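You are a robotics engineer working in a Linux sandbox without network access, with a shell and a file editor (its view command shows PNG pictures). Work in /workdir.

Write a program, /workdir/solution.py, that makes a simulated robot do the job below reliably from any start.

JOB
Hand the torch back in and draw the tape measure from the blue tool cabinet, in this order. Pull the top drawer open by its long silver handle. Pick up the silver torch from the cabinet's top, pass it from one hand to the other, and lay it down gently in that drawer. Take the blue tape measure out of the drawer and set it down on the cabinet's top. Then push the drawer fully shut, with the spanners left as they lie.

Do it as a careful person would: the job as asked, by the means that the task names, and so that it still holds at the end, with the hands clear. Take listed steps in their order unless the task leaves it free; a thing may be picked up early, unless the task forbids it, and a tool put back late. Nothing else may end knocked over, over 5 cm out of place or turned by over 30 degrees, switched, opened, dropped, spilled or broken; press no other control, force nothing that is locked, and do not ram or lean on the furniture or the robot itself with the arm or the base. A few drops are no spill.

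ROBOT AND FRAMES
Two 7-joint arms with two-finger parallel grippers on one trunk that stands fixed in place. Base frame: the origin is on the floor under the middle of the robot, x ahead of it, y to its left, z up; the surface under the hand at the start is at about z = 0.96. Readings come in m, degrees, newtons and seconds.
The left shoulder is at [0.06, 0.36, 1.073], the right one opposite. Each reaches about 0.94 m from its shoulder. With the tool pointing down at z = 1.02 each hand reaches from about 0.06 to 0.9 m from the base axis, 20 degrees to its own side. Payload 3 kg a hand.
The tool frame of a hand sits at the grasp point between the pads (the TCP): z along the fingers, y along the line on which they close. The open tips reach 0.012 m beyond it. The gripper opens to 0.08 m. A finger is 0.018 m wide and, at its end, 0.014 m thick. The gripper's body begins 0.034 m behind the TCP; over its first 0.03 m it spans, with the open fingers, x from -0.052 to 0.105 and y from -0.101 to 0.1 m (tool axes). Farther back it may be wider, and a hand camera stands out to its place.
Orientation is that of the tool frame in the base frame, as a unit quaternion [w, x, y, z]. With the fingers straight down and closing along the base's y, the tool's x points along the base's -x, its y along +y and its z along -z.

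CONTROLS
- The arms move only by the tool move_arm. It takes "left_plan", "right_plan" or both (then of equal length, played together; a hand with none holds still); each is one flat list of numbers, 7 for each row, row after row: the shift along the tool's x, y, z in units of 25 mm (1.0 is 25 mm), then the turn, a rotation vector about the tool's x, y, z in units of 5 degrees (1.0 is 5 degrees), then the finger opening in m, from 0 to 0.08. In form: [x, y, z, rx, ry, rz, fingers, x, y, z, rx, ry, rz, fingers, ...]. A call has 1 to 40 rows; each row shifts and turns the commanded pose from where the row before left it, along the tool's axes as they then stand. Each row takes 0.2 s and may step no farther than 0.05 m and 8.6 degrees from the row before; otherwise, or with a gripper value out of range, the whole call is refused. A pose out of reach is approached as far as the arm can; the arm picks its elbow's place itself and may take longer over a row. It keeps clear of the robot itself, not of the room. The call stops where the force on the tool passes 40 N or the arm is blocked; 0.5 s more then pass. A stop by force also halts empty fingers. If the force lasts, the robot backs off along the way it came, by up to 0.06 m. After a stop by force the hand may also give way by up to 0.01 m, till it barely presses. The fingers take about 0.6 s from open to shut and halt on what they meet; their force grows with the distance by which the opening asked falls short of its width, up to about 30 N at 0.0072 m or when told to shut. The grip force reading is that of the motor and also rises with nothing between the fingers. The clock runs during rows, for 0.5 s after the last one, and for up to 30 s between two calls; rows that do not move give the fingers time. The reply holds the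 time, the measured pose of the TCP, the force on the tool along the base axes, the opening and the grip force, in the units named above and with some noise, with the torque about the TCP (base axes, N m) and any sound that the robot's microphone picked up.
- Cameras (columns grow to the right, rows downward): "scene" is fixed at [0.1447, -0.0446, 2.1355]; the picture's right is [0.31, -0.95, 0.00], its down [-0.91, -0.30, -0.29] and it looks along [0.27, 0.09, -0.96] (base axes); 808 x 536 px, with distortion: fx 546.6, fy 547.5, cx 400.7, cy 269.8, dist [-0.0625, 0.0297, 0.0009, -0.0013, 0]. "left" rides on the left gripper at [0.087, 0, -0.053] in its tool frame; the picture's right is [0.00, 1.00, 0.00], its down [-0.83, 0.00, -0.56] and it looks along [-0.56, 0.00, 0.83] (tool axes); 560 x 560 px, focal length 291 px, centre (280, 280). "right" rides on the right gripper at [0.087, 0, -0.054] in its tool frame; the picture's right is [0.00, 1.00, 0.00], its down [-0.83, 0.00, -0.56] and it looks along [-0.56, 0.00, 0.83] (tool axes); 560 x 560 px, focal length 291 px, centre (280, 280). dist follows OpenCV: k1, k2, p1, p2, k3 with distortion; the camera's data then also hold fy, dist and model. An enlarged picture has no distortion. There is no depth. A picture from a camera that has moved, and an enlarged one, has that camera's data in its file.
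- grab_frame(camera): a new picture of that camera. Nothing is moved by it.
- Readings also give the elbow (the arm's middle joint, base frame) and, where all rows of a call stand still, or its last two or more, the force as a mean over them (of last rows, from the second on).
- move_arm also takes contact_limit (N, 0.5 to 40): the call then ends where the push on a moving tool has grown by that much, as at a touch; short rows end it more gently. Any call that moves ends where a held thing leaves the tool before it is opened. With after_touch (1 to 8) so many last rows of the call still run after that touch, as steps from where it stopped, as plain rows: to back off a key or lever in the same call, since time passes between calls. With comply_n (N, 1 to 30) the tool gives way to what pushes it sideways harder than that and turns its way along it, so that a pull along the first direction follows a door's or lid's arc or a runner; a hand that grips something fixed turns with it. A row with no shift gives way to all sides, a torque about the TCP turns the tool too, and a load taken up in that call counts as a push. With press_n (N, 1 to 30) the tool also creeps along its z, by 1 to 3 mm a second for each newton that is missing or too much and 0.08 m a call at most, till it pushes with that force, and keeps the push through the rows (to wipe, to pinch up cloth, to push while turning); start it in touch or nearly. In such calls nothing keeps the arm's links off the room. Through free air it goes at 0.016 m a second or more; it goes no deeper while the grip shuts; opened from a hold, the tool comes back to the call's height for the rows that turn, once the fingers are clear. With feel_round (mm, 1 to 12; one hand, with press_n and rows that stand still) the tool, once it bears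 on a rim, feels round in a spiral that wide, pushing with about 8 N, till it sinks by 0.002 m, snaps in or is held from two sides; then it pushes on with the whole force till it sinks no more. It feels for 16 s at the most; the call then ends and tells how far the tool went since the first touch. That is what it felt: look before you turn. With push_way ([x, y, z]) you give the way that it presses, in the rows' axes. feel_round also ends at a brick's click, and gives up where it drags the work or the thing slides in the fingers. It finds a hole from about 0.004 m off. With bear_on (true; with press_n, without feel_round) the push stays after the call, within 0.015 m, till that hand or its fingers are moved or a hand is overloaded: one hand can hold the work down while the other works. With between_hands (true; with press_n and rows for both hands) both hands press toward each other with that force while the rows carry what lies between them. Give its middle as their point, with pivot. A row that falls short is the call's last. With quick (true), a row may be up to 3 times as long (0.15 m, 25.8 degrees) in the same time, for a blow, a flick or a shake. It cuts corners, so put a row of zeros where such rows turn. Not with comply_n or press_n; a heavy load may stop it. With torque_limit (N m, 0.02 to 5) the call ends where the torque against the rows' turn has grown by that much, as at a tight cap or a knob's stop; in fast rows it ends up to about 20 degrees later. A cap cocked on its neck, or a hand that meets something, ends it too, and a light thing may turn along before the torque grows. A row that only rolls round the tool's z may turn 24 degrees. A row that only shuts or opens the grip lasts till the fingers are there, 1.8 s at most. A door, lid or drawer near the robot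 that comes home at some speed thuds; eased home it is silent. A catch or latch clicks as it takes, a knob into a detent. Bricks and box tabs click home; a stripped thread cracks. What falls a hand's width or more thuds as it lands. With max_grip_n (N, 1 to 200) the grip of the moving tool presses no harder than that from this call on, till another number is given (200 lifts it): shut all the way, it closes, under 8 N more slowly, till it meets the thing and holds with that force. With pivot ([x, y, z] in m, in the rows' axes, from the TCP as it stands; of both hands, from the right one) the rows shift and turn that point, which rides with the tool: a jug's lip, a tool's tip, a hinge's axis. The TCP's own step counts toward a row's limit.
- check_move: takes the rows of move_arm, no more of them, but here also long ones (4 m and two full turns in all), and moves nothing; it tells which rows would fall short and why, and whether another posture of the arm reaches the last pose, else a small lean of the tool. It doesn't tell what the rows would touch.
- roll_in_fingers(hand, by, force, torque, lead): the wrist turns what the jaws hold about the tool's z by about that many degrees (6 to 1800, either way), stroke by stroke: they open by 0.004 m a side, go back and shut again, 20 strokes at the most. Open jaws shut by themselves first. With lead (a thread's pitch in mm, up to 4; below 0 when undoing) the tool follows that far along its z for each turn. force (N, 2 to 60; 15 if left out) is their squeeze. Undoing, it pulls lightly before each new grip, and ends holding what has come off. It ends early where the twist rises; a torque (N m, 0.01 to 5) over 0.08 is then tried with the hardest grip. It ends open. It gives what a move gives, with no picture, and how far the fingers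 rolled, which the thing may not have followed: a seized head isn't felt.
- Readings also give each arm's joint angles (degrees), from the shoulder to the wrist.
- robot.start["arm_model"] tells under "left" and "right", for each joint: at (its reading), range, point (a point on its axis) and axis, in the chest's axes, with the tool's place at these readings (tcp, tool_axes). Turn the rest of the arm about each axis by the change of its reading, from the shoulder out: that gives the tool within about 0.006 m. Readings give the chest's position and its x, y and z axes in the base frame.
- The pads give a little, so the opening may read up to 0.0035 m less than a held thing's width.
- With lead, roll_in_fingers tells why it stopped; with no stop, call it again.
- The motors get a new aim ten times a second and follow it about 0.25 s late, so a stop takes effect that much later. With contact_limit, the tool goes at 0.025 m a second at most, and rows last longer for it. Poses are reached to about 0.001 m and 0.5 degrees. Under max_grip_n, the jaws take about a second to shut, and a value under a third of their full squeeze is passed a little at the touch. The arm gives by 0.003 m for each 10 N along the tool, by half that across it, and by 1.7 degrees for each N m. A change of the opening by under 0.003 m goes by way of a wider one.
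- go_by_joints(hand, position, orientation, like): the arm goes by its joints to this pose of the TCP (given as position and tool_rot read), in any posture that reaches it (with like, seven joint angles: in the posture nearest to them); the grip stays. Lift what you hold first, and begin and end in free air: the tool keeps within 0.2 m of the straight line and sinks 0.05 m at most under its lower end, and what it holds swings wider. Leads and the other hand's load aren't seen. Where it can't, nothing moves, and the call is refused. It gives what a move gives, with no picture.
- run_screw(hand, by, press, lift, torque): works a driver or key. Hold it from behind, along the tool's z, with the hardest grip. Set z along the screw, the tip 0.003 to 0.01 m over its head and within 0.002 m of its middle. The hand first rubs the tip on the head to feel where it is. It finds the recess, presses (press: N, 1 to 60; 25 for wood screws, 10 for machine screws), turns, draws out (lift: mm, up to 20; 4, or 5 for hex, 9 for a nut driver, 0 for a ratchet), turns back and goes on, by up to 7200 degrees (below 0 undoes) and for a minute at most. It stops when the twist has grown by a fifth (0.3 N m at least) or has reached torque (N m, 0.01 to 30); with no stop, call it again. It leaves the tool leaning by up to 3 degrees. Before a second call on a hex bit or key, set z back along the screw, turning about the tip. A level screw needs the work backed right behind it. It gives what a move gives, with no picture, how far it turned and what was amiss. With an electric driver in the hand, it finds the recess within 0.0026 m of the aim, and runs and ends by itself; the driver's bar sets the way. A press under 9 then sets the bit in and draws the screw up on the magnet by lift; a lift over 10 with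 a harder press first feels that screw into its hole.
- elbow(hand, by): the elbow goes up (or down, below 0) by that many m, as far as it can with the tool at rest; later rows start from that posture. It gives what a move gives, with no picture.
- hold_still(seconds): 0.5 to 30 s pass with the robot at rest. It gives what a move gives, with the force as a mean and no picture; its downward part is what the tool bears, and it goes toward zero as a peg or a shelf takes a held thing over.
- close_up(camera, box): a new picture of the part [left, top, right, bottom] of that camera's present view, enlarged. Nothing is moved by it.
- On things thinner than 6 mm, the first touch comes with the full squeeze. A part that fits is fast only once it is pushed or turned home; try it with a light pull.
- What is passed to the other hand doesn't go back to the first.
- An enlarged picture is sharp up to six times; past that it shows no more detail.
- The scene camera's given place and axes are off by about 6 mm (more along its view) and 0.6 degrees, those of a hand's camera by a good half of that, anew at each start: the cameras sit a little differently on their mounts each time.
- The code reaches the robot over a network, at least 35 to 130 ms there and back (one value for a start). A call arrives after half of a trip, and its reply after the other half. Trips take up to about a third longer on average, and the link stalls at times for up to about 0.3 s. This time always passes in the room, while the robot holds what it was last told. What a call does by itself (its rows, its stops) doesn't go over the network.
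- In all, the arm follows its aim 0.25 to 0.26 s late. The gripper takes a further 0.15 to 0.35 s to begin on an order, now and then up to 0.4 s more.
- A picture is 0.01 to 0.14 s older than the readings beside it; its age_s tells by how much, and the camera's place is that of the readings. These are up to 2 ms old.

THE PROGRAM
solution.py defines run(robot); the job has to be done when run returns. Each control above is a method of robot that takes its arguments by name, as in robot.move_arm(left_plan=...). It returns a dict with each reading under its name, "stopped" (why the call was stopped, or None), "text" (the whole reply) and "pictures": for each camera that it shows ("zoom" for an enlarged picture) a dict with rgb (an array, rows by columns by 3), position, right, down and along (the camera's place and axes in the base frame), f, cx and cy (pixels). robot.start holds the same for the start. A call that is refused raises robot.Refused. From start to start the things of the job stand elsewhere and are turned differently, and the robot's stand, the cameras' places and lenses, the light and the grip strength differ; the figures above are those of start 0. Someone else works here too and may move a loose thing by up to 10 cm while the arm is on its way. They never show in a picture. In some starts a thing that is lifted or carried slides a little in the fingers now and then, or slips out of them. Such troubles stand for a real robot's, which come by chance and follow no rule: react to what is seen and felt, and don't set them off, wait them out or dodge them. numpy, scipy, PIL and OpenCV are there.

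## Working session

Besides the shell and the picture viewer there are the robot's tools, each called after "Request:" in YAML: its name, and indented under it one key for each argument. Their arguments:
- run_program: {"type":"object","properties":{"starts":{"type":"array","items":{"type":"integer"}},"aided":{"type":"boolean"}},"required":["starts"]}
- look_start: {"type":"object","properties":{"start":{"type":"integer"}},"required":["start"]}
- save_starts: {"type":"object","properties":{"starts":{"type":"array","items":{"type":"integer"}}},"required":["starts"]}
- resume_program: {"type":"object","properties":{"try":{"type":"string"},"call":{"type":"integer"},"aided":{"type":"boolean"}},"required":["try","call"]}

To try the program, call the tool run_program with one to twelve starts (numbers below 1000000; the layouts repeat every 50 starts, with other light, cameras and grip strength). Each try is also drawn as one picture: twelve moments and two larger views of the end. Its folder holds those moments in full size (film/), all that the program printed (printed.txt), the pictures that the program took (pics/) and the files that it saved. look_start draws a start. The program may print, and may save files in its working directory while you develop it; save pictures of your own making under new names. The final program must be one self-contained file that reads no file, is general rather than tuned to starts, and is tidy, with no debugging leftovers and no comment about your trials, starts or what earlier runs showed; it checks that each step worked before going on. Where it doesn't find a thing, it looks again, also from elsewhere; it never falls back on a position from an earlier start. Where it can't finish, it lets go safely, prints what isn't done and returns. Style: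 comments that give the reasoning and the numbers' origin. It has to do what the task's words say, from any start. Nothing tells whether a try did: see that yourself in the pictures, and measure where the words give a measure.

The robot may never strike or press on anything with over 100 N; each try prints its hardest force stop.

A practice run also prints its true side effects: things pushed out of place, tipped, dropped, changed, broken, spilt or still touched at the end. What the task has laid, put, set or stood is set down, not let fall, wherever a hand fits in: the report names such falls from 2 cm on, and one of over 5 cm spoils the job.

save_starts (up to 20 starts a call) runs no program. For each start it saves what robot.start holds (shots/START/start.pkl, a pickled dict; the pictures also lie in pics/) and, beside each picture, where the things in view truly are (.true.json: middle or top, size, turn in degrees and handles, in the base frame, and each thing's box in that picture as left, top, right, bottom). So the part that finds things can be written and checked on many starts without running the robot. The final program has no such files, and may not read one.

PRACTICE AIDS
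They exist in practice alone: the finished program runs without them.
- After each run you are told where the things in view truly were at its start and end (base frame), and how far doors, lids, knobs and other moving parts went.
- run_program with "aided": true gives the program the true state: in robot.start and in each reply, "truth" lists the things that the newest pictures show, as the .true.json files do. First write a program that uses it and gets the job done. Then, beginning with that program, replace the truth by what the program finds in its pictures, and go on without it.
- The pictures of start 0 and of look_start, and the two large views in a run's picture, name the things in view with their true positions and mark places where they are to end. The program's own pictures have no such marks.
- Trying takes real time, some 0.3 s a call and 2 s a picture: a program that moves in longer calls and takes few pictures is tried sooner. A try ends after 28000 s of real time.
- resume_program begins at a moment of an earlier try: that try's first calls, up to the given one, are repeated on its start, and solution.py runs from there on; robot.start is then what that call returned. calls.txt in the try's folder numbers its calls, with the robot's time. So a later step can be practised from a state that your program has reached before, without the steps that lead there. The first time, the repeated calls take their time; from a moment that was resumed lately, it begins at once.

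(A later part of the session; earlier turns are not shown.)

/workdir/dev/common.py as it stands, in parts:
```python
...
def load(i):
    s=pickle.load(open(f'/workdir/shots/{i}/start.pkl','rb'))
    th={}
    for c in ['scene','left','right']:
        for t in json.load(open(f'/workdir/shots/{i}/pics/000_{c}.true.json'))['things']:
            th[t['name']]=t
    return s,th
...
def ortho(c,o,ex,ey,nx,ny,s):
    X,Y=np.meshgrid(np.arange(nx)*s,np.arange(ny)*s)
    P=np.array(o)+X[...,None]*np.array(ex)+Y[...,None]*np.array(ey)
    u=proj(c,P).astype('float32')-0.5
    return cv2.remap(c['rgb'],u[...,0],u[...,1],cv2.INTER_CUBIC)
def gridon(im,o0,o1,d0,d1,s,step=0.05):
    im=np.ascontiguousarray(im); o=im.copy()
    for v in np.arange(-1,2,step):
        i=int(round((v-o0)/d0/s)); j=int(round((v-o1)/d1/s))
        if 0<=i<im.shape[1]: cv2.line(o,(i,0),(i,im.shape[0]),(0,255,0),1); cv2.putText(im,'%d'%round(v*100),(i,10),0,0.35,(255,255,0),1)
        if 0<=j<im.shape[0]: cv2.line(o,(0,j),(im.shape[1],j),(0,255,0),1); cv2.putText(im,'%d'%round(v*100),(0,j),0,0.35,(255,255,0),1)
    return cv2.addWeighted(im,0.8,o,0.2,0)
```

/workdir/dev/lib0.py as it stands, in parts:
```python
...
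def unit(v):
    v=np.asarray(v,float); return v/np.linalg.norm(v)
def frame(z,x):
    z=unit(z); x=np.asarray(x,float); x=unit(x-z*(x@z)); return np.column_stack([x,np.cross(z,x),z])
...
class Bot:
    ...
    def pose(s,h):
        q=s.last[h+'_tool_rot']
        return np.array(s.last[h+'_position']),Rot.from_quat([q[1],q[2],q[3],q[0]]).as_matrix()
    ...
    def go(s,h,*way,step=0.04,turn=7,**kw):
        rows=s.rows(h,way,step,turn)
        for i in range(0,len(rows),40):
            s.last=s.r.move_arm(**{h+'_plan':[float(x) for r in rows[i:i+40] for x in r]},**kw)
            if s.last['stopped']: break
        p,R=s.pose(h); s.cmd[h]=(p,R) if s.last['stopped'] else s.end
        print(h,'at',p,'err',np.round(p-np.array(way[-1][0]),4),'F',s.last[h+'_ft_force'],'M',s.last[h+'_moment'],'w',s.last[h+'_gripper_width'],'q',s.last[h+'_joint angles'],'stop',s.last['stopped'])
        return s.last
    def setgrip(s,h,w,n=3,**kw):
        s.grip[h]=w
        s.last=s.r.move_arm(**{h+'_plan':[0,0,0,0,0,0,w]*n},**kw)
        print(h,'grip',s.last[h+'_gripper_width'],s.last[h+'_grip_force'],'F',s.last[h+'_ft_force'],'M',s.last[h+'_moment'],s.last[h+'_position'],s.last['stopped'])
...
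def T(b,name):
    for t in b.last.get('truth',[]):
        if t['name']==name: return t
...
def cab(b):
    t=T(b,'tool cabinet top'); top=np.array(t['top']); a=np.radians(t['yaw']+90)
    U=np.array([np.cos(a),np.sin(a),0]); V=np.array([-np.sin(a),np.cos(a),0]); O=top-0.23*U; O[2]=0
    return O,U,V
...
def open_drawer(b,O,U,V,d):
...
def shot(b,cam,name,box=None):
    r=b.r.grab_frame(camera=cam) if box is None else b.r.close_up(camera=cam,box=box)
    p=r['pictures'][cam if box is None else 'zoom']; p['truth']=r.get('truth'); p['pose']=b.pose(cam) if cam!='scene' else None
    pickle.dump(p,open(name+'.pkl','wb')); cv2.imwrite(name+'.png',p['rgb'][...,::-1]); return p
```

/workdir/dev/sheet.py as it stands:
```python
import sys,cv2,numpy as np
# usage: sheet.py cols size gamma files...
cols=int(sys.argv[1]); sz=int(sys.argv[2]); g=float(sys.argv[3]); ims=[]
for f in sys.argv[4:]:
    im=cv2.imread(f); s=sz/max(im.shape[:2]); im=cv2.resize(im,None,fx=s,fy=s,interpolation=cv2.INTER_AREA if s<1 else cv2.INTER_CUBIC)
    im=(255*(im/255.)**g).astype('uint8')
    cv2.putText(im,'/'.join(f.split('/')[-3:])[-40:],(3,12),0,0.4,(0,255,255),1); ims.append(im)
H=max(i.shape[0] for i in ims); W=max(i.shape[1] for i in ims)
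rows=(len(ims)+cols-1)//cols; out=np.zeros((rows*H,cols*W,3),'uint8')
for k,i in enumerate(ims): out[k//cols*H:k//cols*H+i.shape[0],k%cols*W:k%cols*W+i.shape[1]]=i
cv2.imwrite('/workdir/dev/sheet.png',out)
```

Request:
run_program:
  starts: [0,2,8,10,11,14,17,23,25,27,30,48]
  aided: true

```text
start 0: the program ran to its end; ended at 24 s after 11 calls; force stops 1, the hardest at 40 N; side effects: cabinet drawer6 is still touched; picture: runs/011_start0/film.png
truly, at the start (base frame, m): top tool cabinet drawer middle [0.571, 0.01, 0.872], slid to 0.0 (shut 0.0, open 0.375); torch middle [0.739, 0.178, 0.982], turned -106.0 degrees; tool cabinet top top [0.67, 0.01, 0.96], turned -90.0 degrees; oil can middle [0.57, -0.23, 1.053], turned -80.0 degrees; measuring jug middle [0.8, -0.23, 1.032], turned -60.0 degrees
truly, at the end (base frame, m): top tool cabinet drawer middle [0.279, 0.01, 0.872], slid to 0.292 (shut 0.0, open 0.375); torch middle [0.739, 0.178, 0.982], turned -106.0 degrees; top tool cabinet drawer inside top [0.369, 0.01, 0.852], turned -90.0 degrees; tape measure middle [0.492, -0.073, 0.886], turned 78.0 degrees; tool cabinet top top [0.67, 0.01, 0.96], turned -90.0 degrees; spanner middle [0.377, 0.01, 0.856], turned 0.0 degrees; spanner middle [0.366, 0.177, 0.856], turned -3.0 degrees; spanner middle [0.369, -0.157, 0.856], turned 0.0 degrees; oil can middle [0.57, -0.23, 1.053], turned -80.0 degrees; fourth tool cabinet drawer middle [0.571, 0.01, 0.592], slid to 0.0 (shut 0.0, open 0.375)
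truly, parts that move: top tool cabinet drawer slides from 0 (shut) to 375 (open) mm: 0 at the start, 0 to 292 on the way, 292 at the end; second tool cabinet drawer slides from 0 (shut) to 375 (open) mm: 0 at the start, 0 to 0 on the way, 0 at the end; third tool cabinet drawer slides from 0 (shut) to 375 (open) mm: 0 at the start, 0 to 0 on the way, 0 at the end; fourth tool cabinet drawer slides from 0 (shut) to 375 (open) mm: 0 at the start, 0 to 0 on the way, 0 at the end

start 2: the program ran to its end; ended at 25 s after 11 calls; force stops 0; side effects: cabinet drawer6 is still touched; picture: runs/011_start2/film.png
truly, at the start (base frame, m): top tool cabinet drawer middle [0.571, -0.04, 0.872], slid to 0.0 (shut 0.0, open 0.375); torch middle [0.692, 0.149, 0.982], turned 158.0 degrees; tool cabinet top top [0.67, -0.04, 0.96], turned -90.0 degrees; oil can middle [0.57, -0.19, 1.053], turned -80.0 degrees; measuring jug middle [0.8, -0.28, 1.032], turned -60.0 degrees
truly, at the end (base frame, m): top tool cabinet drawer middle [0.291, -0.04, 0.872], slid to 0.2806 (shut 0.0, open 0.375); torch middle [0.692, 0.149, 0.982], turned 158.0 degrees; top tool cabinet drawer inside top [0.38, -0.04, 0.852], turned -90.0 degrees; tape measure middle [0.421, 0.052, 0.886], turned -149.0 degrees; tool cabinet top top [0.67, -0.04, 0.96], turned -90.0 degrees; spanner middle [0.388, -0.04, 0.856], turned 0.0 degrees; spanner middle [0.378, 0.127, 0.856], turned -3.0 degrees; spanner middle [0.381, -0.207, 0.856], turned 0.0 degrees; oil can middle [0.57, -0.19, 1.053], turned -80.0 degrees
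truly, parts that move: top tool cabinet drawer slides from 0 (shut) to 375 (open) mm: 0 at the start, 0 to 280.9 on the way, 280.6 at the end; second tool cabinet drawer slides from 0 (shut) to 375 (open) mm: 0 at the start, 0 to 0 on the way, 0 at the end; third tool cabinet drawer slides from 0 (shut) to 375 (open) mm: 0 at the start, 0 to 0 on the way, 0 at the end; fourth tool cabinet drawer slides from 0 (shut) to 375 (open) mm: 0 at the start, 0 to 0 on the way, 0 at the end

start 8: the program ran to its end; ended at 23 s after 11 calls; force stops 0; side effects: cabinet drawer6 is still touched; picture: runs/011_start8/film.png
truly, at the start (base frame, m): top tool cabinet drawer middle [0.571, 0.06, 0.872], slid to -0.0 (shut 0.0, open 0.375); torch middle [0.764, 0.035, 0.982], turned -119.0 degrees; tool cabinet top top [0.67, 0.06, 0.96], turned -90.0 degrees; oil can middle [0.57, -0.178, 1.053], turned -80.0 degrees; measuring jug middle [0.8, -0.18, 1.032], turned -60.0 degrees
truly, at the end (base frame, m): top tool cabinet drawer middle [0.296, 0.06, 0.872], slid to 0.2756 (shut 0.0, open 0.375); torch middle [0.764, 0.035, 0.982], turned -119.0 degrees; top tool cabinet drawer inside top [0.385, 0.06, 0.852], turned -90.0 degrees; tape measure middle [0.445, -0.185, 0.886], turned 61.0 degrees; tool cabinet top top [0.67, 0.06, 0.96], turned -90.0 degrees; spanner middle [0.393, 0.06, 0.856], turned 0.0 degrees; spanner middle [0.383, 0.227, 0.856], turned -3.0 degrees; spanner middle [0.386, -0.107, 0.856], turned 0.0 degrees; oil can middle [0.57, -0.178, 1.053], turned -80.0 degrees
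truly, parts that move: top tool cabinet drawer slides from 0 (shut) to 375 (open) mm: -0 at the start, -0 to 275.6 on the way, 275.6 at the end

start 10: the program ran to its end; ended at 23 s after 11 calls; force stops 0; side effects: cabinet drawer6 is still touched; picture: runs/011_start10/film.png
truly, at the start (base frame, m): top tool cabinet drawer middle [0.571, -0.04, 0.872], slid to 0.0 (shut 0.0, open 0.375); torch middle [0.669, 0.054, 0.982], turned -93.0 degrees; tool cabinet top top [0.67, -0.04, 0.96], turned -90.0 degrees; oil can middle [0.57, -0.285, 1.053], turned -80.0 degrees; measuring jug middle [0.8, -0.28, 1.032], turned -60.0 degrees
truly, at the end (base frame, m): top tool cabinet drawer middle [0.292, -0.04, 0.872], slid to 0.2794 (shut 0.0, open 0.375); torch middle [0.669, 0.054, 0.982], turned -93.0 degrees; top tool cabinet drawer inside top [0.382, -0.04, 0.852], turned -90.0 degrees; tape measure middle [0.243, -0.178, 0.886], turned 146.0 degrees; tool cabinet top top [0.67, -0.04, 0.96], turned -90.0 degrees; spanner middle [0.389, -0.04, 0.856], turned 0.0 degrees; spanner middle [0.379, 0.127, 0.856], turned -3.0 degrees; spanner middle [0.382, -0.207, 0.856], turned 0.0 degrees; oil can middle [0.57, -0.285, 1.053], turned -80.0 degrees; fourth tool cabinet drawer middle [0.571, -0.04, 0.592], slid to 0.0 (shut 0.0, open 0.375)
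truly, parts that move: top tool cabinet drawer slides from 0 (shut) to 375 (open) mm: 0 at the start, 0 to 279.6 on the way, 279.4 at the end; second tool cabinet drawer slides from 0 (shut) to 375 (open) mm: 0 at the start, 0 to 0 on the way, 0 at the end; third tool cabinet drawer slides from 0 (shut) to 375 (open) mm: 0 at the start, 0 to 0 on the way, 0 at the end; fourth tool cabinet drawer slides from 0 (shut) to 375 (open) mm: 0 at the start, 0 to 0 on the way, 0 at the end

start 11: the program ran to its end; ended at 24 s after 11 calls; force stops 1, the hardest at 43 N; side effects: cabinet drawer6 is still touched; picture: runs/011_start11/film.png
truly, at the start (base frame, m): top tool cabinet drawer middle [0.571, 0.01, 0.872], slid to 0.0 (shut 0.0, open 0.375); torch middle [0.537, 0.186, 0.982], turned 43.0 degrees; tool cabinet top top [0.67, 0.01, 0.96], turned -90.0 degrees; oil can middle [0.614, -0.18, 1.053], turned -80.0 degrees; measuring jug middle [0.8, -0.23, 1.032], turned -60.0 degrees
truly, at the end (base frame, m): top tool cabinet drawer middle [0.279, 0.01, 0.872], slid to 0.292 (shut 0.0, open 0.375); torch middle [0.537, 0.186, 0.982], turned 43.0 degrees; top tool cabinet drawer inside top [0.369, 0.01, 0.852], turned -90.0 degrees; tape measure middle [0.304, -0.239, 0.886], turned -163.0 degrees; tool cabinet top top [0.67, 0.01, 0.96], turned -90.0 degrees; spanner middle [0.377, 0.01, 0.856], turned 0.0 degrees; spanner middle [0.366, 0.177, 0.856], turned -3.0 degrees; spanner middle [0.369, -0.157, 0.856], turned 0.0 degrees; oil can middle [0.614, -0.18, 1.053], turned -80.0 degrees
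truly, parts that move: top tool cabinet drawer slides from 0 (shut) to 375 (open) mm: 0 at the start, 0 to 292 on the way, 292 at the end; second tool cabinet drawer slides from 0 (shut) to 375 (open) mm: 0 at the start, 0 to 0 on the way, 0 at the end

start 14: the program ran to its end; ended at 22 s after 11 calls; force stops 0; side effects: cabinet drawer6 is still touched; picture: runs/011_start14/film.png
truly, at the start (base frame, m): top tool cabinet drawer middle [0.521, 0.11, 0.872], slid to 0.0 (shut 0.0, open 0.375); torch middle [0.489, 0.325, 0.982], turned 100.0 degrees; tool cabinet top top [0.62, 0.11, 0.96], turned -90.0 degrees; oil can middle [0.52, -0.038, 1.053], turned -80.0 degrees; measuring jug middle [0.75, -0.13, 1.032], turned -60.0 degrees
truly, at the end (base frame, m): top tool cabinet drawer middle [0.297, 0.11, 0.872], slid to 0.2239 (shut 0.0, open 0.375); torch middle [0.489, 0.325, 0.982], turned 100.0 degrees; top tool cabinet drawer inside top [0.387, 0.11, 0.852], turned -90.0 degrees; tape measure middle [0.538, -0.095, 0.886], turned -70.0 degrees; tool cabinet top top [0.62, 0.11, 0.96], turned -90.0 degrees; spanner middle [0.395, 0.11, 0.856], turned 0.0 degrees; spanner middle [0.385, 0.277, 0.856], turned -3.0 degrees; spanner middle [0.387, -0.057, 0.856], turned 0.0 degrees; oil can middle [0.52, -0.038, 1.053], turned -80.0 degrees
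truly, parts that move: top tool cabinet drawer slides from 0 (shut) to 375 (open) mm: 0 at the start, 0 to 223.9 on the way, 223.9 at the end

start 17: the program ran to its end; ended at 24 s after 11 calls; force stops 0; side effects: cabinet drawer6 is still touched; picture: runs/011_start17/film.png
truly, at the start (base frame, m): torch middle [0.586, 0.09, 0.982], turned 35.0 degrees; tool cabinet top top [0.67, -0.04, 0.96], turned -90.0 degrees; oil can middle [0.57, -0.278, 1.053], turned -80.0 degrees; measuring jug middle [0.8, -0.28, 1.032], turned -60.0 degrees
truly, at the end (base frame, m): top tool cabinet drawer middle [0.288, -0.04, 0.872], slid to 0.283 (shut 0.0, open 0.375); torch middle [0.586, 0.09, 0.982], turned 35.0 degrees; top tool cabinet drawer inside top [0.378, -0.04, 0.852], turned -90.0 degrees; tape measure middle [0.221, 0.001, 0.886], turned -112.0 degrees; tool cabinet top top [0.67, -0.04, 0.96], turned -90.0 degrees; spanner middle [0.386, -0.04, 0.856], turned 0.0 degrees; spanner middle [0.375, 0.127, 0.856], turned -3.0 degrees; spanner middle [0.378, -0.207, 0.856], turned 0.0 degrees; oil can middle [0.57, -0.278, 1.053], turned -80.0 degrees
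truly, parts that move: top tool cabinet drawer slides from 0 (shut) to 375 (open) mm: 283.2 at the start, 283 to 283.2 on the way, 283 at the end

start 23: the program ran to its end; ended at 25 s after 11 calls; force stops 0; side effects: cabinet drawer6 is still touched; picture: runs/011_start23/film.png
truly, at the start (base frame, m): top tool cabinet drawer middle [0.571, -0.04, 0.872], slid to 0.0 (shut 0.0, open 0.375); torch middle [0.731, 0.157, 0.982], turned 168.0 degrees; tool cabinet top top [0.67, -0.04, 0.96], turned -90.0 degrees; oil can middle [0.501, -0.23, 1.053], turned -80.0 degrees; measuring jug middle [0.8, -0.28, 1.032], turned -60.0 degrees
truly, at the end (base frame, m): top tool cabinet drawer middle [0.288, -0.04, 0.872], slid to 0.2837 (shut 0.0, open 0.375); torch middle [0.731, 0.157, 0.982], turned 168.0 degrees; top tool cabinet drawer inside top [0.377, -0.04, 0.852], turned -90.0 degrees; tape measure middle [0.229, -0.078, 0.886], turned -165.0 degrees; tool cabinet top top [0.67, -0.04, 0.96], turned -90.0 degrees; spanner middle [0.385, -0.04, 0.856], turned 0.0 degrees; spanner middle [0.375, 0.127, 0.856], turned -3.0 degrees; spanner middle [0.378, -0.207, 0.856], turned 0.0 degrees; oil can middle [0.501, -0.23, 1.053], turned -80.0 degrees
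truly, parts that move: top tool cabinet drawer slides from 0 (shut) to 375 (open) mm: 0 at the start, 0 to 283.7 on the way, 283.7 at the end

start 25: the program ran to its end; ended at 24 s after 11 calls; force stops 1, the hardest at 40 N; side effects: cabinet drawer6 is still touched; picture: runs/011_start25/film.png
truly, at the start (base frame, m): top tool cabinet drawer middle [0.571, 0.01, 0.872], slid to 0.0 (shut 0.0, open 0.375); torch middle [0.592, 0.175, 0.982], turned -44.0 degrees; tool cabinet top top [0.67, 0.01, 0.96], turned -90.0 degrees; oil can middle [0.537, -0.18, 1.053], turned -80.0 degrees; measuring jug middle [0.8, -0.23, 1.032], turned -60.0 degrees
truly, at the end (base frame, m): top tool cabinet drawer middle [0.279, 0.01, 0.872], slid to 0.292 (shut 0.0, open 0.375); torch middle [0.592, 0.175, 0.982], turned -44.0 degrees; top tool cabinet drawer inside top [0.369, 0.01, 0.852], turned -90.0 degrees; tape measure middle [0.26, -0.246, 0.886], turned -31.0 degrees; tool cabinet top top [0.67, 0.01, 0.96], turned -90.0 degrees; spanner middle [0.377, 0.01, 0.856], turned 0.0 degrees; spanner middle [0.366, 0.177, 0.856], turned -3.0 degrees; spanner middle [0.369, -0.157, 0.856], turned 0.0 degrees; oil can middle [0.537, -0.18, 1.053], turned -80.0 degrees
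truly, parts that move: top tool cabinet drawer slides from 0 (shut) to 375 (open) mm: 0 at the start, 0 to 292.1 on the way, 292 at the end

start 27: the program ran to its end; ended at 24 s after 11 calls; force stops 1, the hardest at 44 N; side effects: cabinet drawer6 is still touched; picture: runs/011_start27/film.png
truly, at the start (base frame, m): top tool cabinet drawer middle [0.571, 0.01, 0.872], slid to 0.0 (shut 0.0, open 0.375); torch middle [0.568, 0.257, 0.982], turned 101.0 degrees; tool cabinet top top [0.67, 0.01, 0.96], turned -90.0 degrees; oil can middle [0.631, -0.18, 1.053], turned -80.0 degrees; measuring jug middle [0.8, -0.23, 1.032], turned -60.0 degrees
truly, at the end (base frame, m): top tool cabinet drawer middle [0.279, 0.01, 0.872], slid to 0.2919 (shut 0.0, open 0.375); torch middle [0.568, 0.257, 0.982], turned 101.0 degrees; top tool cabinet drawer inside top [0.369, 0.01, 0.852], turned -90.0 degrees; tape measure middle [0.518, 0.112, 0.886], turned -7.0 degrees; tool cabinet top top [0.67, 0.01, 0.96], turned -90.0 degrees; spanner middle [0.377, 0.01, 0.856], turned 0.0 degrees; spanner middle [0.366, 0.177, 0.856], turned -3.0 degrees; spanner middle [0.369, -0.157, 0.856], turned 0.0 degrees; oil can middle [0.631, -0.18, 1.053], turned -80.0 degrees
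truly, parts that move: top tool cabinet drawer slides from 0 (shut) to 375 (open) mm: 0 at the start, 0 to 291.9 on the way, 291.9 at the end

start 30: the program ran to its end; ended at 21 s after 14 calls; force stops 0; side effects: cabinet drawer6 is still touched; picture: runs/011_start30/film.png
truly, at the start (base frame, m): top tool cabinet drawer middle [0.517, -0.22, 0.872], slid to 0.0 (shut 0.0, open 0.375); torch middle [0.824, -0.123, 0.982], turned -23.0 degrees; tool cabinet top top [0.587, -0.29, 0.96], turned -135.0 degrees; oil can middle [0.429, -0.401, 1.053], turned -125.0 degrees; measuring jug middle [0.509, -0.552, 1.032], turned -105.0 degrees
truly, at the end (base frame, m): top tool cabinet drawer middle [0.381, -0.084, 0.872], slid to 0.1927 (shut 0.0, open 0.375); torch middle [0.824, -0.123, 0.982], turned -23.0 degrees; top tool cabinet drawer inside top [0.444, -0.147, 0.852], turned -135.0 degrees; tape measure middle [0.471, -0.319, 0.886], turned -88.0 degrees; tool cabinet top top [0.587, -0.29, 0.96], turned -135.0 degrees; spanner middle [0.45, -0.153, 0.856], turned -45.0 degrees; spanner middle [0.56, -0.028, 0.856], turned -48.0 degrees; spanner middle [0.327, -0.265, 0.856], turned -45.0 degrees; oil can middle [0.429, -0.401, 1.053], turned -125.0 degrees; third tool cabinet drawer middle [0.517, -0.22, 0.685], slid to 0.0 (shut 0.0, open 0.375)
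truly, parts that move: top tool cabinet drawer slides from 0 (shut) to 375 (open) mm: 0 at the start, 0 to 192.7 on the way, 192.7 at the end; second tool cabinet drawer slides from 0 (shut) to 375 (open) mm: 0 at the start, 0 to 0 on the way, 0 at the end; third tool cabinet drawer slides from 0 (shut) to 375 (open) mm: 0 at the start, 0 to 0 on the way, 0 at the end; fourth tool cabinet drawer slides from 0 (shut) to 375 (open) mm: 0 at the start, 0 to 0 on the way, 0 at the end

start 48: the program ran to its end; ended at 21 s after 11 calls; force stops 1, the hardest at 40 N; side effects: cabinet drawer6 is still touched; picture: runs/011_start48/film.png
truly, at the start (base frame, m): top tool cabinet drawer middle [0.503, 0.447, 0.872], slid to 0.0 (shut 0.0, open 0.375); torch middle [0.525, 0.728, 0.982], turned -103.0 degrees; tool cabinet top top [0.573, 0.516, 0.96], turned -45.0 degrees; oil can middle [0.614, 0.333, 1.053], turned -35.0 degrees
truly, at the end (base frame, m): top tool cabinet drawer middle [0.408, 0.352, 0.872], slid to 0.1343 (shut 0.0, open 0.375); torch middle [0.525, 0.728, 0.982], turned -103.0 degrees; top tool cabinet drawer inside top [0.471, 0.415, 0.852], turned -45.0 degrees; tape measure middle [0.326, 0.385, 0.886], turned -177.0 degrees; tool cabinet top top [0.573, 0.516, 0.96], turned -45.0 degrees; spanner middle [0.477, 0.421, 0.856], turned 45.0 degrees; spanner middle [0.589, 0.297, 0.856], turned 45.0 degrees; spanner middle [0.352, 0.531, 0.856], turned 42.0 degrees; oil can middle [0.614, 0.333, 1.053], turned -35.0 degrees; third tool cabinet drawer middle [0.503, 0.447, 0.685], slid to 0.0 (shut 0.0, open 0.375)
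truly, parts that move: top tool cabinet drawer slides from 0 (shut) to 375 (open) mm: 0 at the start, 0 to 134.3 on the way, 134.3 at the end; second tool cabinet drawer slides from 0 (shut) to 375 (open) mm: 0 at the start, 0 to 0 on the way, 0 at the end; third tool cabinet drawer slides from 0 (shut) to 375 (open) mm: 0 at the start, 0 to 0 on the way, 0 at the end; fourth tool cabinet drawer slides from 0 (shut) to 375 (open) mm: 0 at the start, 0 to 0 on the way, 0 at the end
```

```bash
cd /workdir/runs; for s in 0 2 8 10 11 14 17 23 25 27 30 48; do echo -n "$s: "; cat 011_start$s/res.txt; done; for s in 0 48; do grep -A0 -n 'stopped' 011_start$s/log.txt | cut -c1-330; done; grep 'right at' 011_start30/log.txt | tail -1| cut -c1-250;  grep 'right at' 011_start2/log.txt | tail -1| cut -c1-250; python3 ../dev/sheet.py 3 520 0.7 011_start0/top.png 011_start0/low.png 011_start48/film/11*
```

```text
0: open 0.314 depth 0.052 rel 0.145 lat -0.083 yaw 78
2: open 0.284 depth -0.019 rel 0.044 lat 0.092 yaw 31
8: open 0.276 depth 0.005 rel 0.060 lat -0.245 yaw 61
10: open 0.284 depth -0.198 rel -0.135 lat -0.138 yaw -34
11: open 0.314 depth -0.136 rel -0.043 lat -0.249 yaw 17
14: open 0.224 depth 0.148 rel 0.151 lat -0.205 yaw -70
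17: open 0.284 depth -0.219 rel -0.156 lat 0.041 yaw 68
23: open 0.284 depth -0.211 rel -0.148 lat -0.038 yaw 15
25: open 0.314 depth -0.180 rel -0.087 lat -0.256 yaw -31
27: open 0.314 depth 0.078 rel 0.171 lat 0.102 yaw -7
30: open 0.372 depth 0.168 rel 0.319 lat -0.103 yaw -43
48: open 0.138 depth -0.037 rel -0.120 lat 0.082 yaw -42
7:right at [ 0.1167 -0.1105  0.9161] err [ 0.0187 -0.0005  0.0001] F [2.0, -0.4, 0.5] M [0.29, -0.21, 0.01] w 0.0236 q [65.5, 19.6, 53.5, 158.6, -63.8, 108.6, 88.7] stop stopped in row 25 (right hand): the force on the tool passed its limit at 40 N (the readings are from after the stop); the commanded pose is now the measured on
5:right grip 0.0238 34.1 F [0.0, -0.6, 1.2] M [-0.05, 0.06, -0.01] [0.4667, 0.256, 0.9161] stopped in row 1 (right hand): the force on the tool passed its limit at 40 N (the readings are from after the stop); the commanded pose is now the measured one
right at [ 0.1423 -0.096   0.9161] err [ 1.260e-01 -1.263e-01  1.000e-04] F [4.4, 0.1, 0.2] M [-0.17, -0.04, -0.19] w 0.0238 q [-5.1, -58.4, 114.7, 141.1, -5.5, 88.3, 39.2] stop None
right at [ 0.1309 -0.1101  0.916 ] err [ 0.0029 -0.0001  0.    ] F [2.3, 0.1, -0.4] M [0.17, 0.42, 0.08] w 0.0242 q [73.3, 14.5, 44.1, 160.6, -64.5, 103.1, 86.4] stop stopped in row 23 (right hand): the arm was blocked (upper arm on something outside
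```

View /workdir/dev/sheet.png

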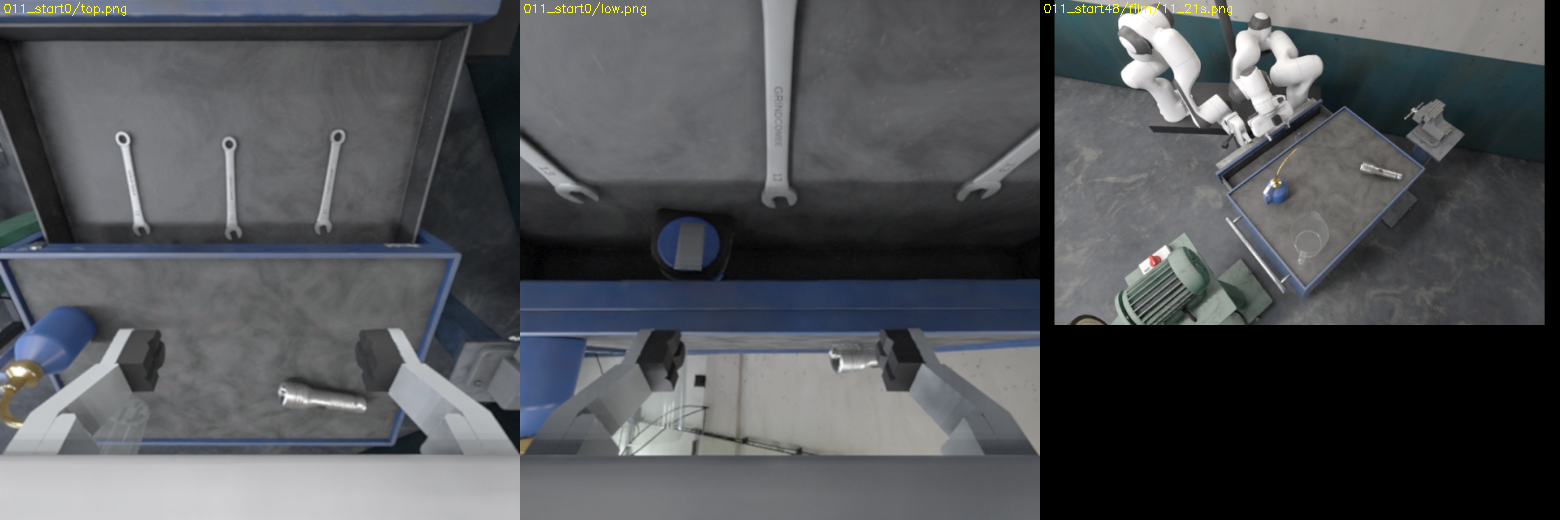

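```bash
cd /workdir
cat >> dev/lib0.py <<'E'
def cam_pose(c,look,down):
    look=unit(look); down=unit(np.array(down)-look*(look@np.array(down)))
    x=-0.561*look-0.828*down; z=0.828*look-0.561*down
    R=frame(z,x); return np.array(c)-R@np.array([0.087,0,-0.053]),R
def zoom_at(b,h,P,half,name):
    p,R=b.pose(h); c=p+R@np.array([0.087,0,-0.053]); d=R.T@(np.array(P)-c)
    z=-0.561*d[0]+0.828*d[2]; u=280+291.3*d[1]/z; v=280+291.3*(-0.828*d[0]-0.561*d[2])/z; r=291.3*half/z
    return shot(b,h,name,[int(max(0,u-r)),int(max(0,v-r)),int(min(560,u+r)),int(min(560,v+r))])
E
cat dev/lib0.py > solution.py; cat >> solution.py <<'E'
def run(robot):
  with contextlib.redirect_stdout(io.StringIO()) as log:
    b=Bot(robot); O,U,V=cab(b); d=0.36
    t=T(b,'torch'); tc=np.array(t['centre']); a=np.radians(t['yaw']); ta=np.array([np.cos(a),np.sin(a),0])
    b.go('left',(b.pose('left')[0]*[1,1,0]+1.28*Z,None))
    g,R=open_drawer(b,O,U,V,d)
    b.setgrip('right',0.06); b.go('right',(g-(d+0.03)*U,R),(g-(d+0.03)*U+0.15*Z,R),([0.25,-0.45,1.3],frame(-Z,[-1,-0.3,0])))
    b.go('left',cam_pose(tc+0.22*Z,-Z,U)); zoom_at(b,'left',tc,0.1,'torch')
    b.go('left',(O-0.08*U+0.05*V+1.25*Z,frame(-Z-0.15*U,-U)))
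    p=shot(b,'left','top')
    b.go('left',cam_pose(O-0.25*U+0.0*V+1.0*Z,U-0.8*Z,U+Z))
    q=shot(b,'left','low')
    b.go('left',cam_pose(O-0.2*U+0.2*V+0.945*Z,U-0.6*Z,U+Z))
    q=shot(b,'left','low2')
    b.go('left',cam_pose(O-0.2*U+0.2*V+1.15*Z,U-0.9*Z,U+Z))
    q=shot(b,'left','low3')
    b.go('left',cam_pose(O-0.33*U+0.25*V+1.15*Z,-Z,U))
    q=shot(b,'left','corner')
    b.go('left',cam_pose(O-0.2*U+0.1*V+1.15*Z,-Z,U))
    tp=[t for t in p['truth']+q['truth']+shot(b,'scene','sc')['truth'] if t['name']=='tape measure'][0]
    c=np.array(tp['centre']); a=np.radians(tp['yaw']); A=np.array([np.cos(a),np.sin(a),0]); N=np.cross(Z,A)
    if N@V<0: N=-N
    b.go('left',cam_pose(c+0.2*Z,-Z,U)); zoom_at(b,'left',c,0.06,'t0')
    b.go('left',cam_pose(c+0.12*Z+0.15*N,-0.12*Z-0.15*N,Z)); zoom_at(b,'left',c,0.06,'t1')
    b.go('left',cam_pose(c+0.08*Z+0.2*N,-0.12*Z-0.15*N,Z)); zoom_at(b,'left',c,0.06,'t2')
  open('log.txt','w').write(log.getvalue()); print(tp)
E
```

```text
(no output)
```

Request:
run_program:
  starts: [33]
  aided: true

```text
start 33: the program ran to its end; ended at 51 s after 29 calls; force stops 0; side effects: none; picture: runs/012_start33/film.png
truly, at the start (base frame, m): top tool cabinet drawer middle [0.721, 0.11, 0.872], slid to 0.0 (shut 0.0, open 0.375); torch middle [0.682, 0.247, 0.982], turned -128.0 degrees; tool cabinet top top [0.82, 0.11, 0.96], turned -90.0 degrees; oil can middle [0.72, 0.019, 1.053], turned -80.0 degrees
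truly, at the end (base frame, m): top tool cabinet drawer middle [0.362, 0.11, 0.872], slid to 0.3587 (shut 0.0, open 0.375); torch middle [0.682, 0.247, 0.982], turned -128.0 degrees; top tool cabinet drawer inside top [0.452, 0.11, 0.852], turned -90.0 degrees; tape measure middle [0.561, -0.132, 0.886], turned -169.0 degrees; tool cabinet top top [0.82, 0.11, 0.96], turned -90.0 degrees; spanner middle [0.453, -0.057, 0.856], turned 0.0 degrees; spanner middle [0.46, 0.11, 0.856], turned 0.0 degrees; oil can middle [0.72, 0.019, 1.053], turned -80.0 degrees; second tool cabinet drawer middle [0.721, 0.11, 0.779], slid to 0.0 (shut 0.0, open 0.375); spanner middle [0.45, 0.277, 0.856], turned -3.0 degrees; third tool cabinet drawer middle [0.721, 0.11, 0.685], slid to 0.0 (shut 0.0, open 0.375); fourth tool cabinet drawer middle [0.721, 0.11, 0.592], slid to 0.0 (shut 0.0, open 0.375); measuring jug middle [0.95, -0.13, 1.032], turned -60.0 degrees
truly, parts that move: top tool cabinet drawer slides from 0 (shut) to 375 (open) mm: 0 at the start, 0 to 358.7 on the way, 358.7 at the end; second tool cabinet drawer slides from 0 (shut) to 375 (open) mm: 0 at the start, 0 to 0 on the way, 0 at the end; third tool cabinet drawer slides from 0 (shut) to 375 (open) mm: 0 at the start, 0 to 0 on the way, 0 at the end; fourth tool cabinet drawer slides from 0 (shut) to 375 (open) mm: 0 at the start, 0 to 0 on the way, 0 at the end
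{'name': 'tape measure', 'centre': [0.561, -0.132, 0.886], 'size': [0.072, 0.032, 0.067], 'yaw': -169.0, 'tilt': 1, 'foot_top_z': [0.852, 0.919]}
```

```bash
cd /workdir/runs/012_start33; python3 ../../dev/sheet.py 4 430 0.6 torch.png t0.png t1.png t2.png top.png low2.png low3.png corner.png
```

```text
(no output)
```

View /workdir/dev/sheet.png

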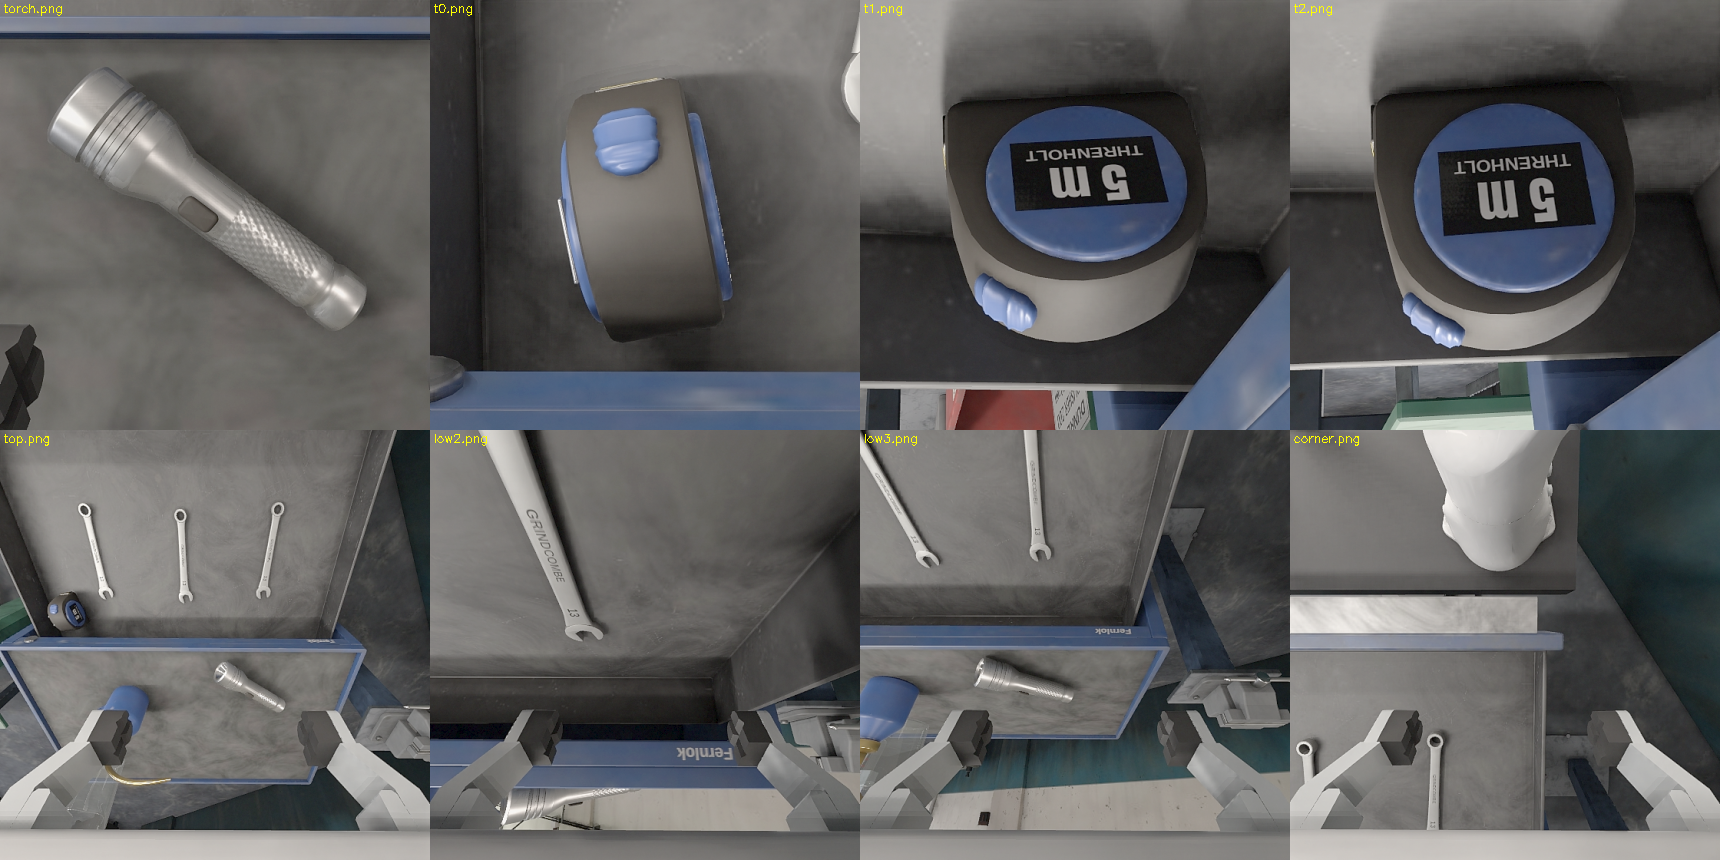

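```bash
cd /workdir/dev; python3 -c "
from common import *
L=lambda n:pickle.load(open('../runs/012_start33/'+n+'.pkl','rb'))
g=lambda x:(255*(x/255.)**0.55).astype('uint8')
Z=np.array([0,0,1.])
a=np.radians(-128); A=np.array([np.cos(a),np.sin(a),0]); N=np.cross(Z,A); c=np.array([0.682,0.247,0.979])
i1=gridon(g(ortho(L('torch'),c-0.1*A-0.035*N,A,N,800,280,0.00025)),-0.1,-0.035,1,1,0.00025,0.01)
a=np.radians(-169); A=np.array([np.cos(a),np.sin(a),0]); N=np.cross(Z,A); c=np.array([0.561,-0.132,0.886])
i2=gridon(g(ortho(L('t0'),c-0.05*A-0.035*N+0.015*Z,A,N,400,280,0.00025)),-0.05,-0.035,1,1,0.00025,0.01)
i3=gridon(g(ortho(L('t2'),c-0.05*A-0.0145*N+0.04*Z,A,-Z,400,280,0.00025*1.1)),-0.05,0.926,1,-1,0.00025*1.1,0.01)
i4=gridon(g(ortho(L('low2'),[0.59,0.25,0.99],[0,1,0],-Z,800,300,0.0003)),0.14,0.99,1,-1,0.0003,0.01)
i5=gridon(g(ortho(L('corner'),[0.18,0.35,0.93],[0,1,0],[1,0,0],400,300,0.0003)),0.24,-0.051,1,1,0.0003,0.01)
i6=gridon(g(ortho(L('top'),[0.3,0.41,0.96],[1,0,0],-Z,400,300,0.0005)),0.3,0.96,1,-1,0.0005,0.01)
cv2.imwrite('sheet.png',np.vstack([np.hstack([i1,i2,i3]),np.hstack([i4,i5,i6])])[...,::-1])
"
```

```text
(no output)
```

View /workdir/dev/sheet.png

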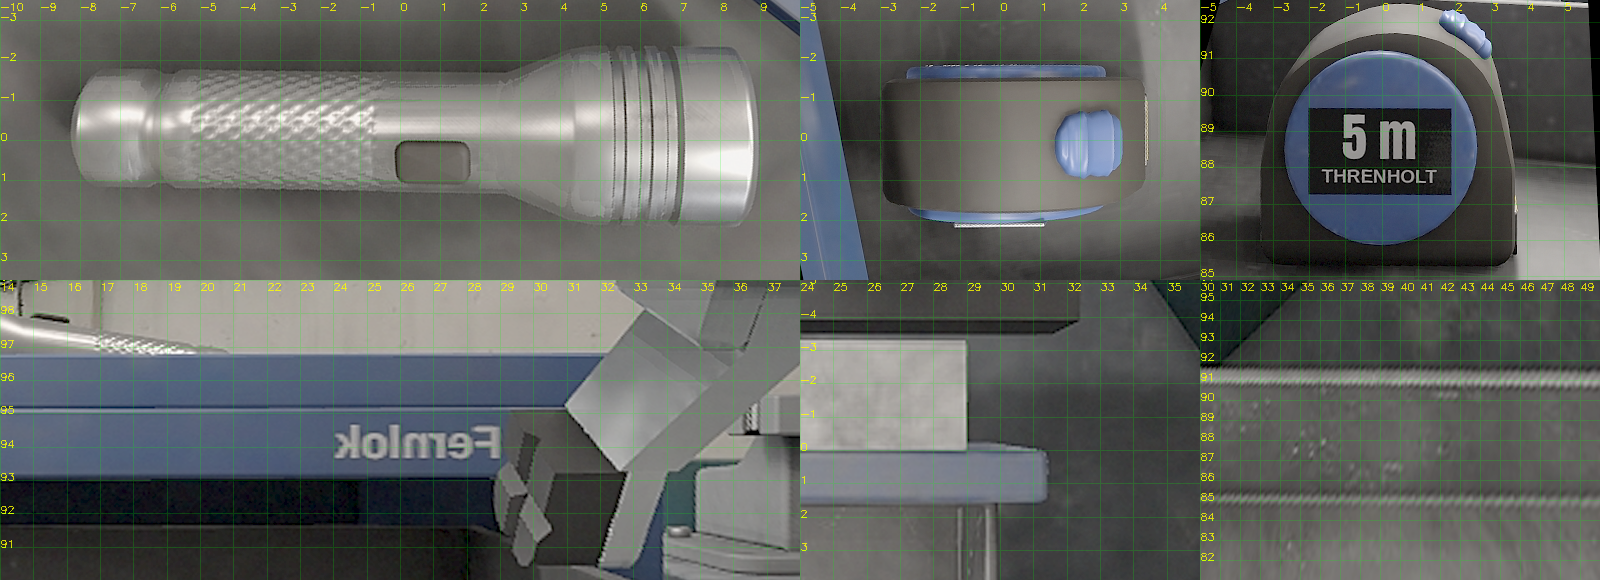

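```bash
cd /workdir
cat dev/lib0.py > solution.py; cat >> solution.py <<'E'
def run(robot):
    b=Bot(robot); O,U,V=cab(b)
    t=T(b,'torch'); tc=np.array(t['centre']); a=np.radians(t['yaw']); A=np.array([np.cos(a),np.sin(a),0])
    def still(h):
        r=robot.hold_still(seconds=1.5); print(' still',r[h+'_ft_force'],r[h+'_moment'],r[h+'_gripper_width'])
    def tt():
        t=[t for t in robot.grab_frame(camera='scene')['truth'] if t['name']=='torch']; print(t and {k:t[0][k] for k in ('centre','yaw','tilt','foot_top_z')})
    r=b.go('right',([0.95,-0.3,1.3],None)); print([l for l in r['text'].split('\n') if not re.match('(left_|right_|chest)',l)])
    b.last=robot.move_arm(right_plan=[1,0,0,0,0,0,0.08]); print(b.last['right_position']); b.cmd['right']=b.pose('right')
    b.go('right',([0.4,-0.3,1.25],frame(-Z,-U)))
    g=tc+0.058*A; R=frame(-Z,A)
    b.go('left',(g+0.12*Z,R)); still('left')
    b.go('left',(g,R),step=0.02)
    b.setgrip('left',0,4)
    b.go('left',(g+0.08*Z,R),step=0.02); still('left'); tt()
    shot(b,'left','held')
    H=np.array([0.55,0.08,1.06]); s=np.sqrt(.5)
    RL=frame([0,-s,-s],U); RR=frame([0,s,-s],-U)
    b.go('left',(H,frame(-Z,-U+V)),(H,frame(-Z,V+0.5*U)),(H,RL)); still('left'); tt()
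    G=H-0.08*U
    b.go('right',(G-0.09*RR[:,2]+0.05*Z,RR),(G-0.08*RR[:,2],RR))
    shot(b,'right','recv'); shot(b,'left','give')
    b.go('right',(G,RR),step=0.015)
    b.setgrip('right',0,4); print(b.last['left_ft_force'])
    shot(b,'scene','both')
    b.setgrip('left',0.08,4)
    b.go('left',(H-0.1*RL[:,2],RL),step=0.02); still('right'); tt()
    b.go('right',(G,frame(-Z,-U))); still('right'); tt(); shot(b,'right','held2')
E
```

```text
(no output)
```

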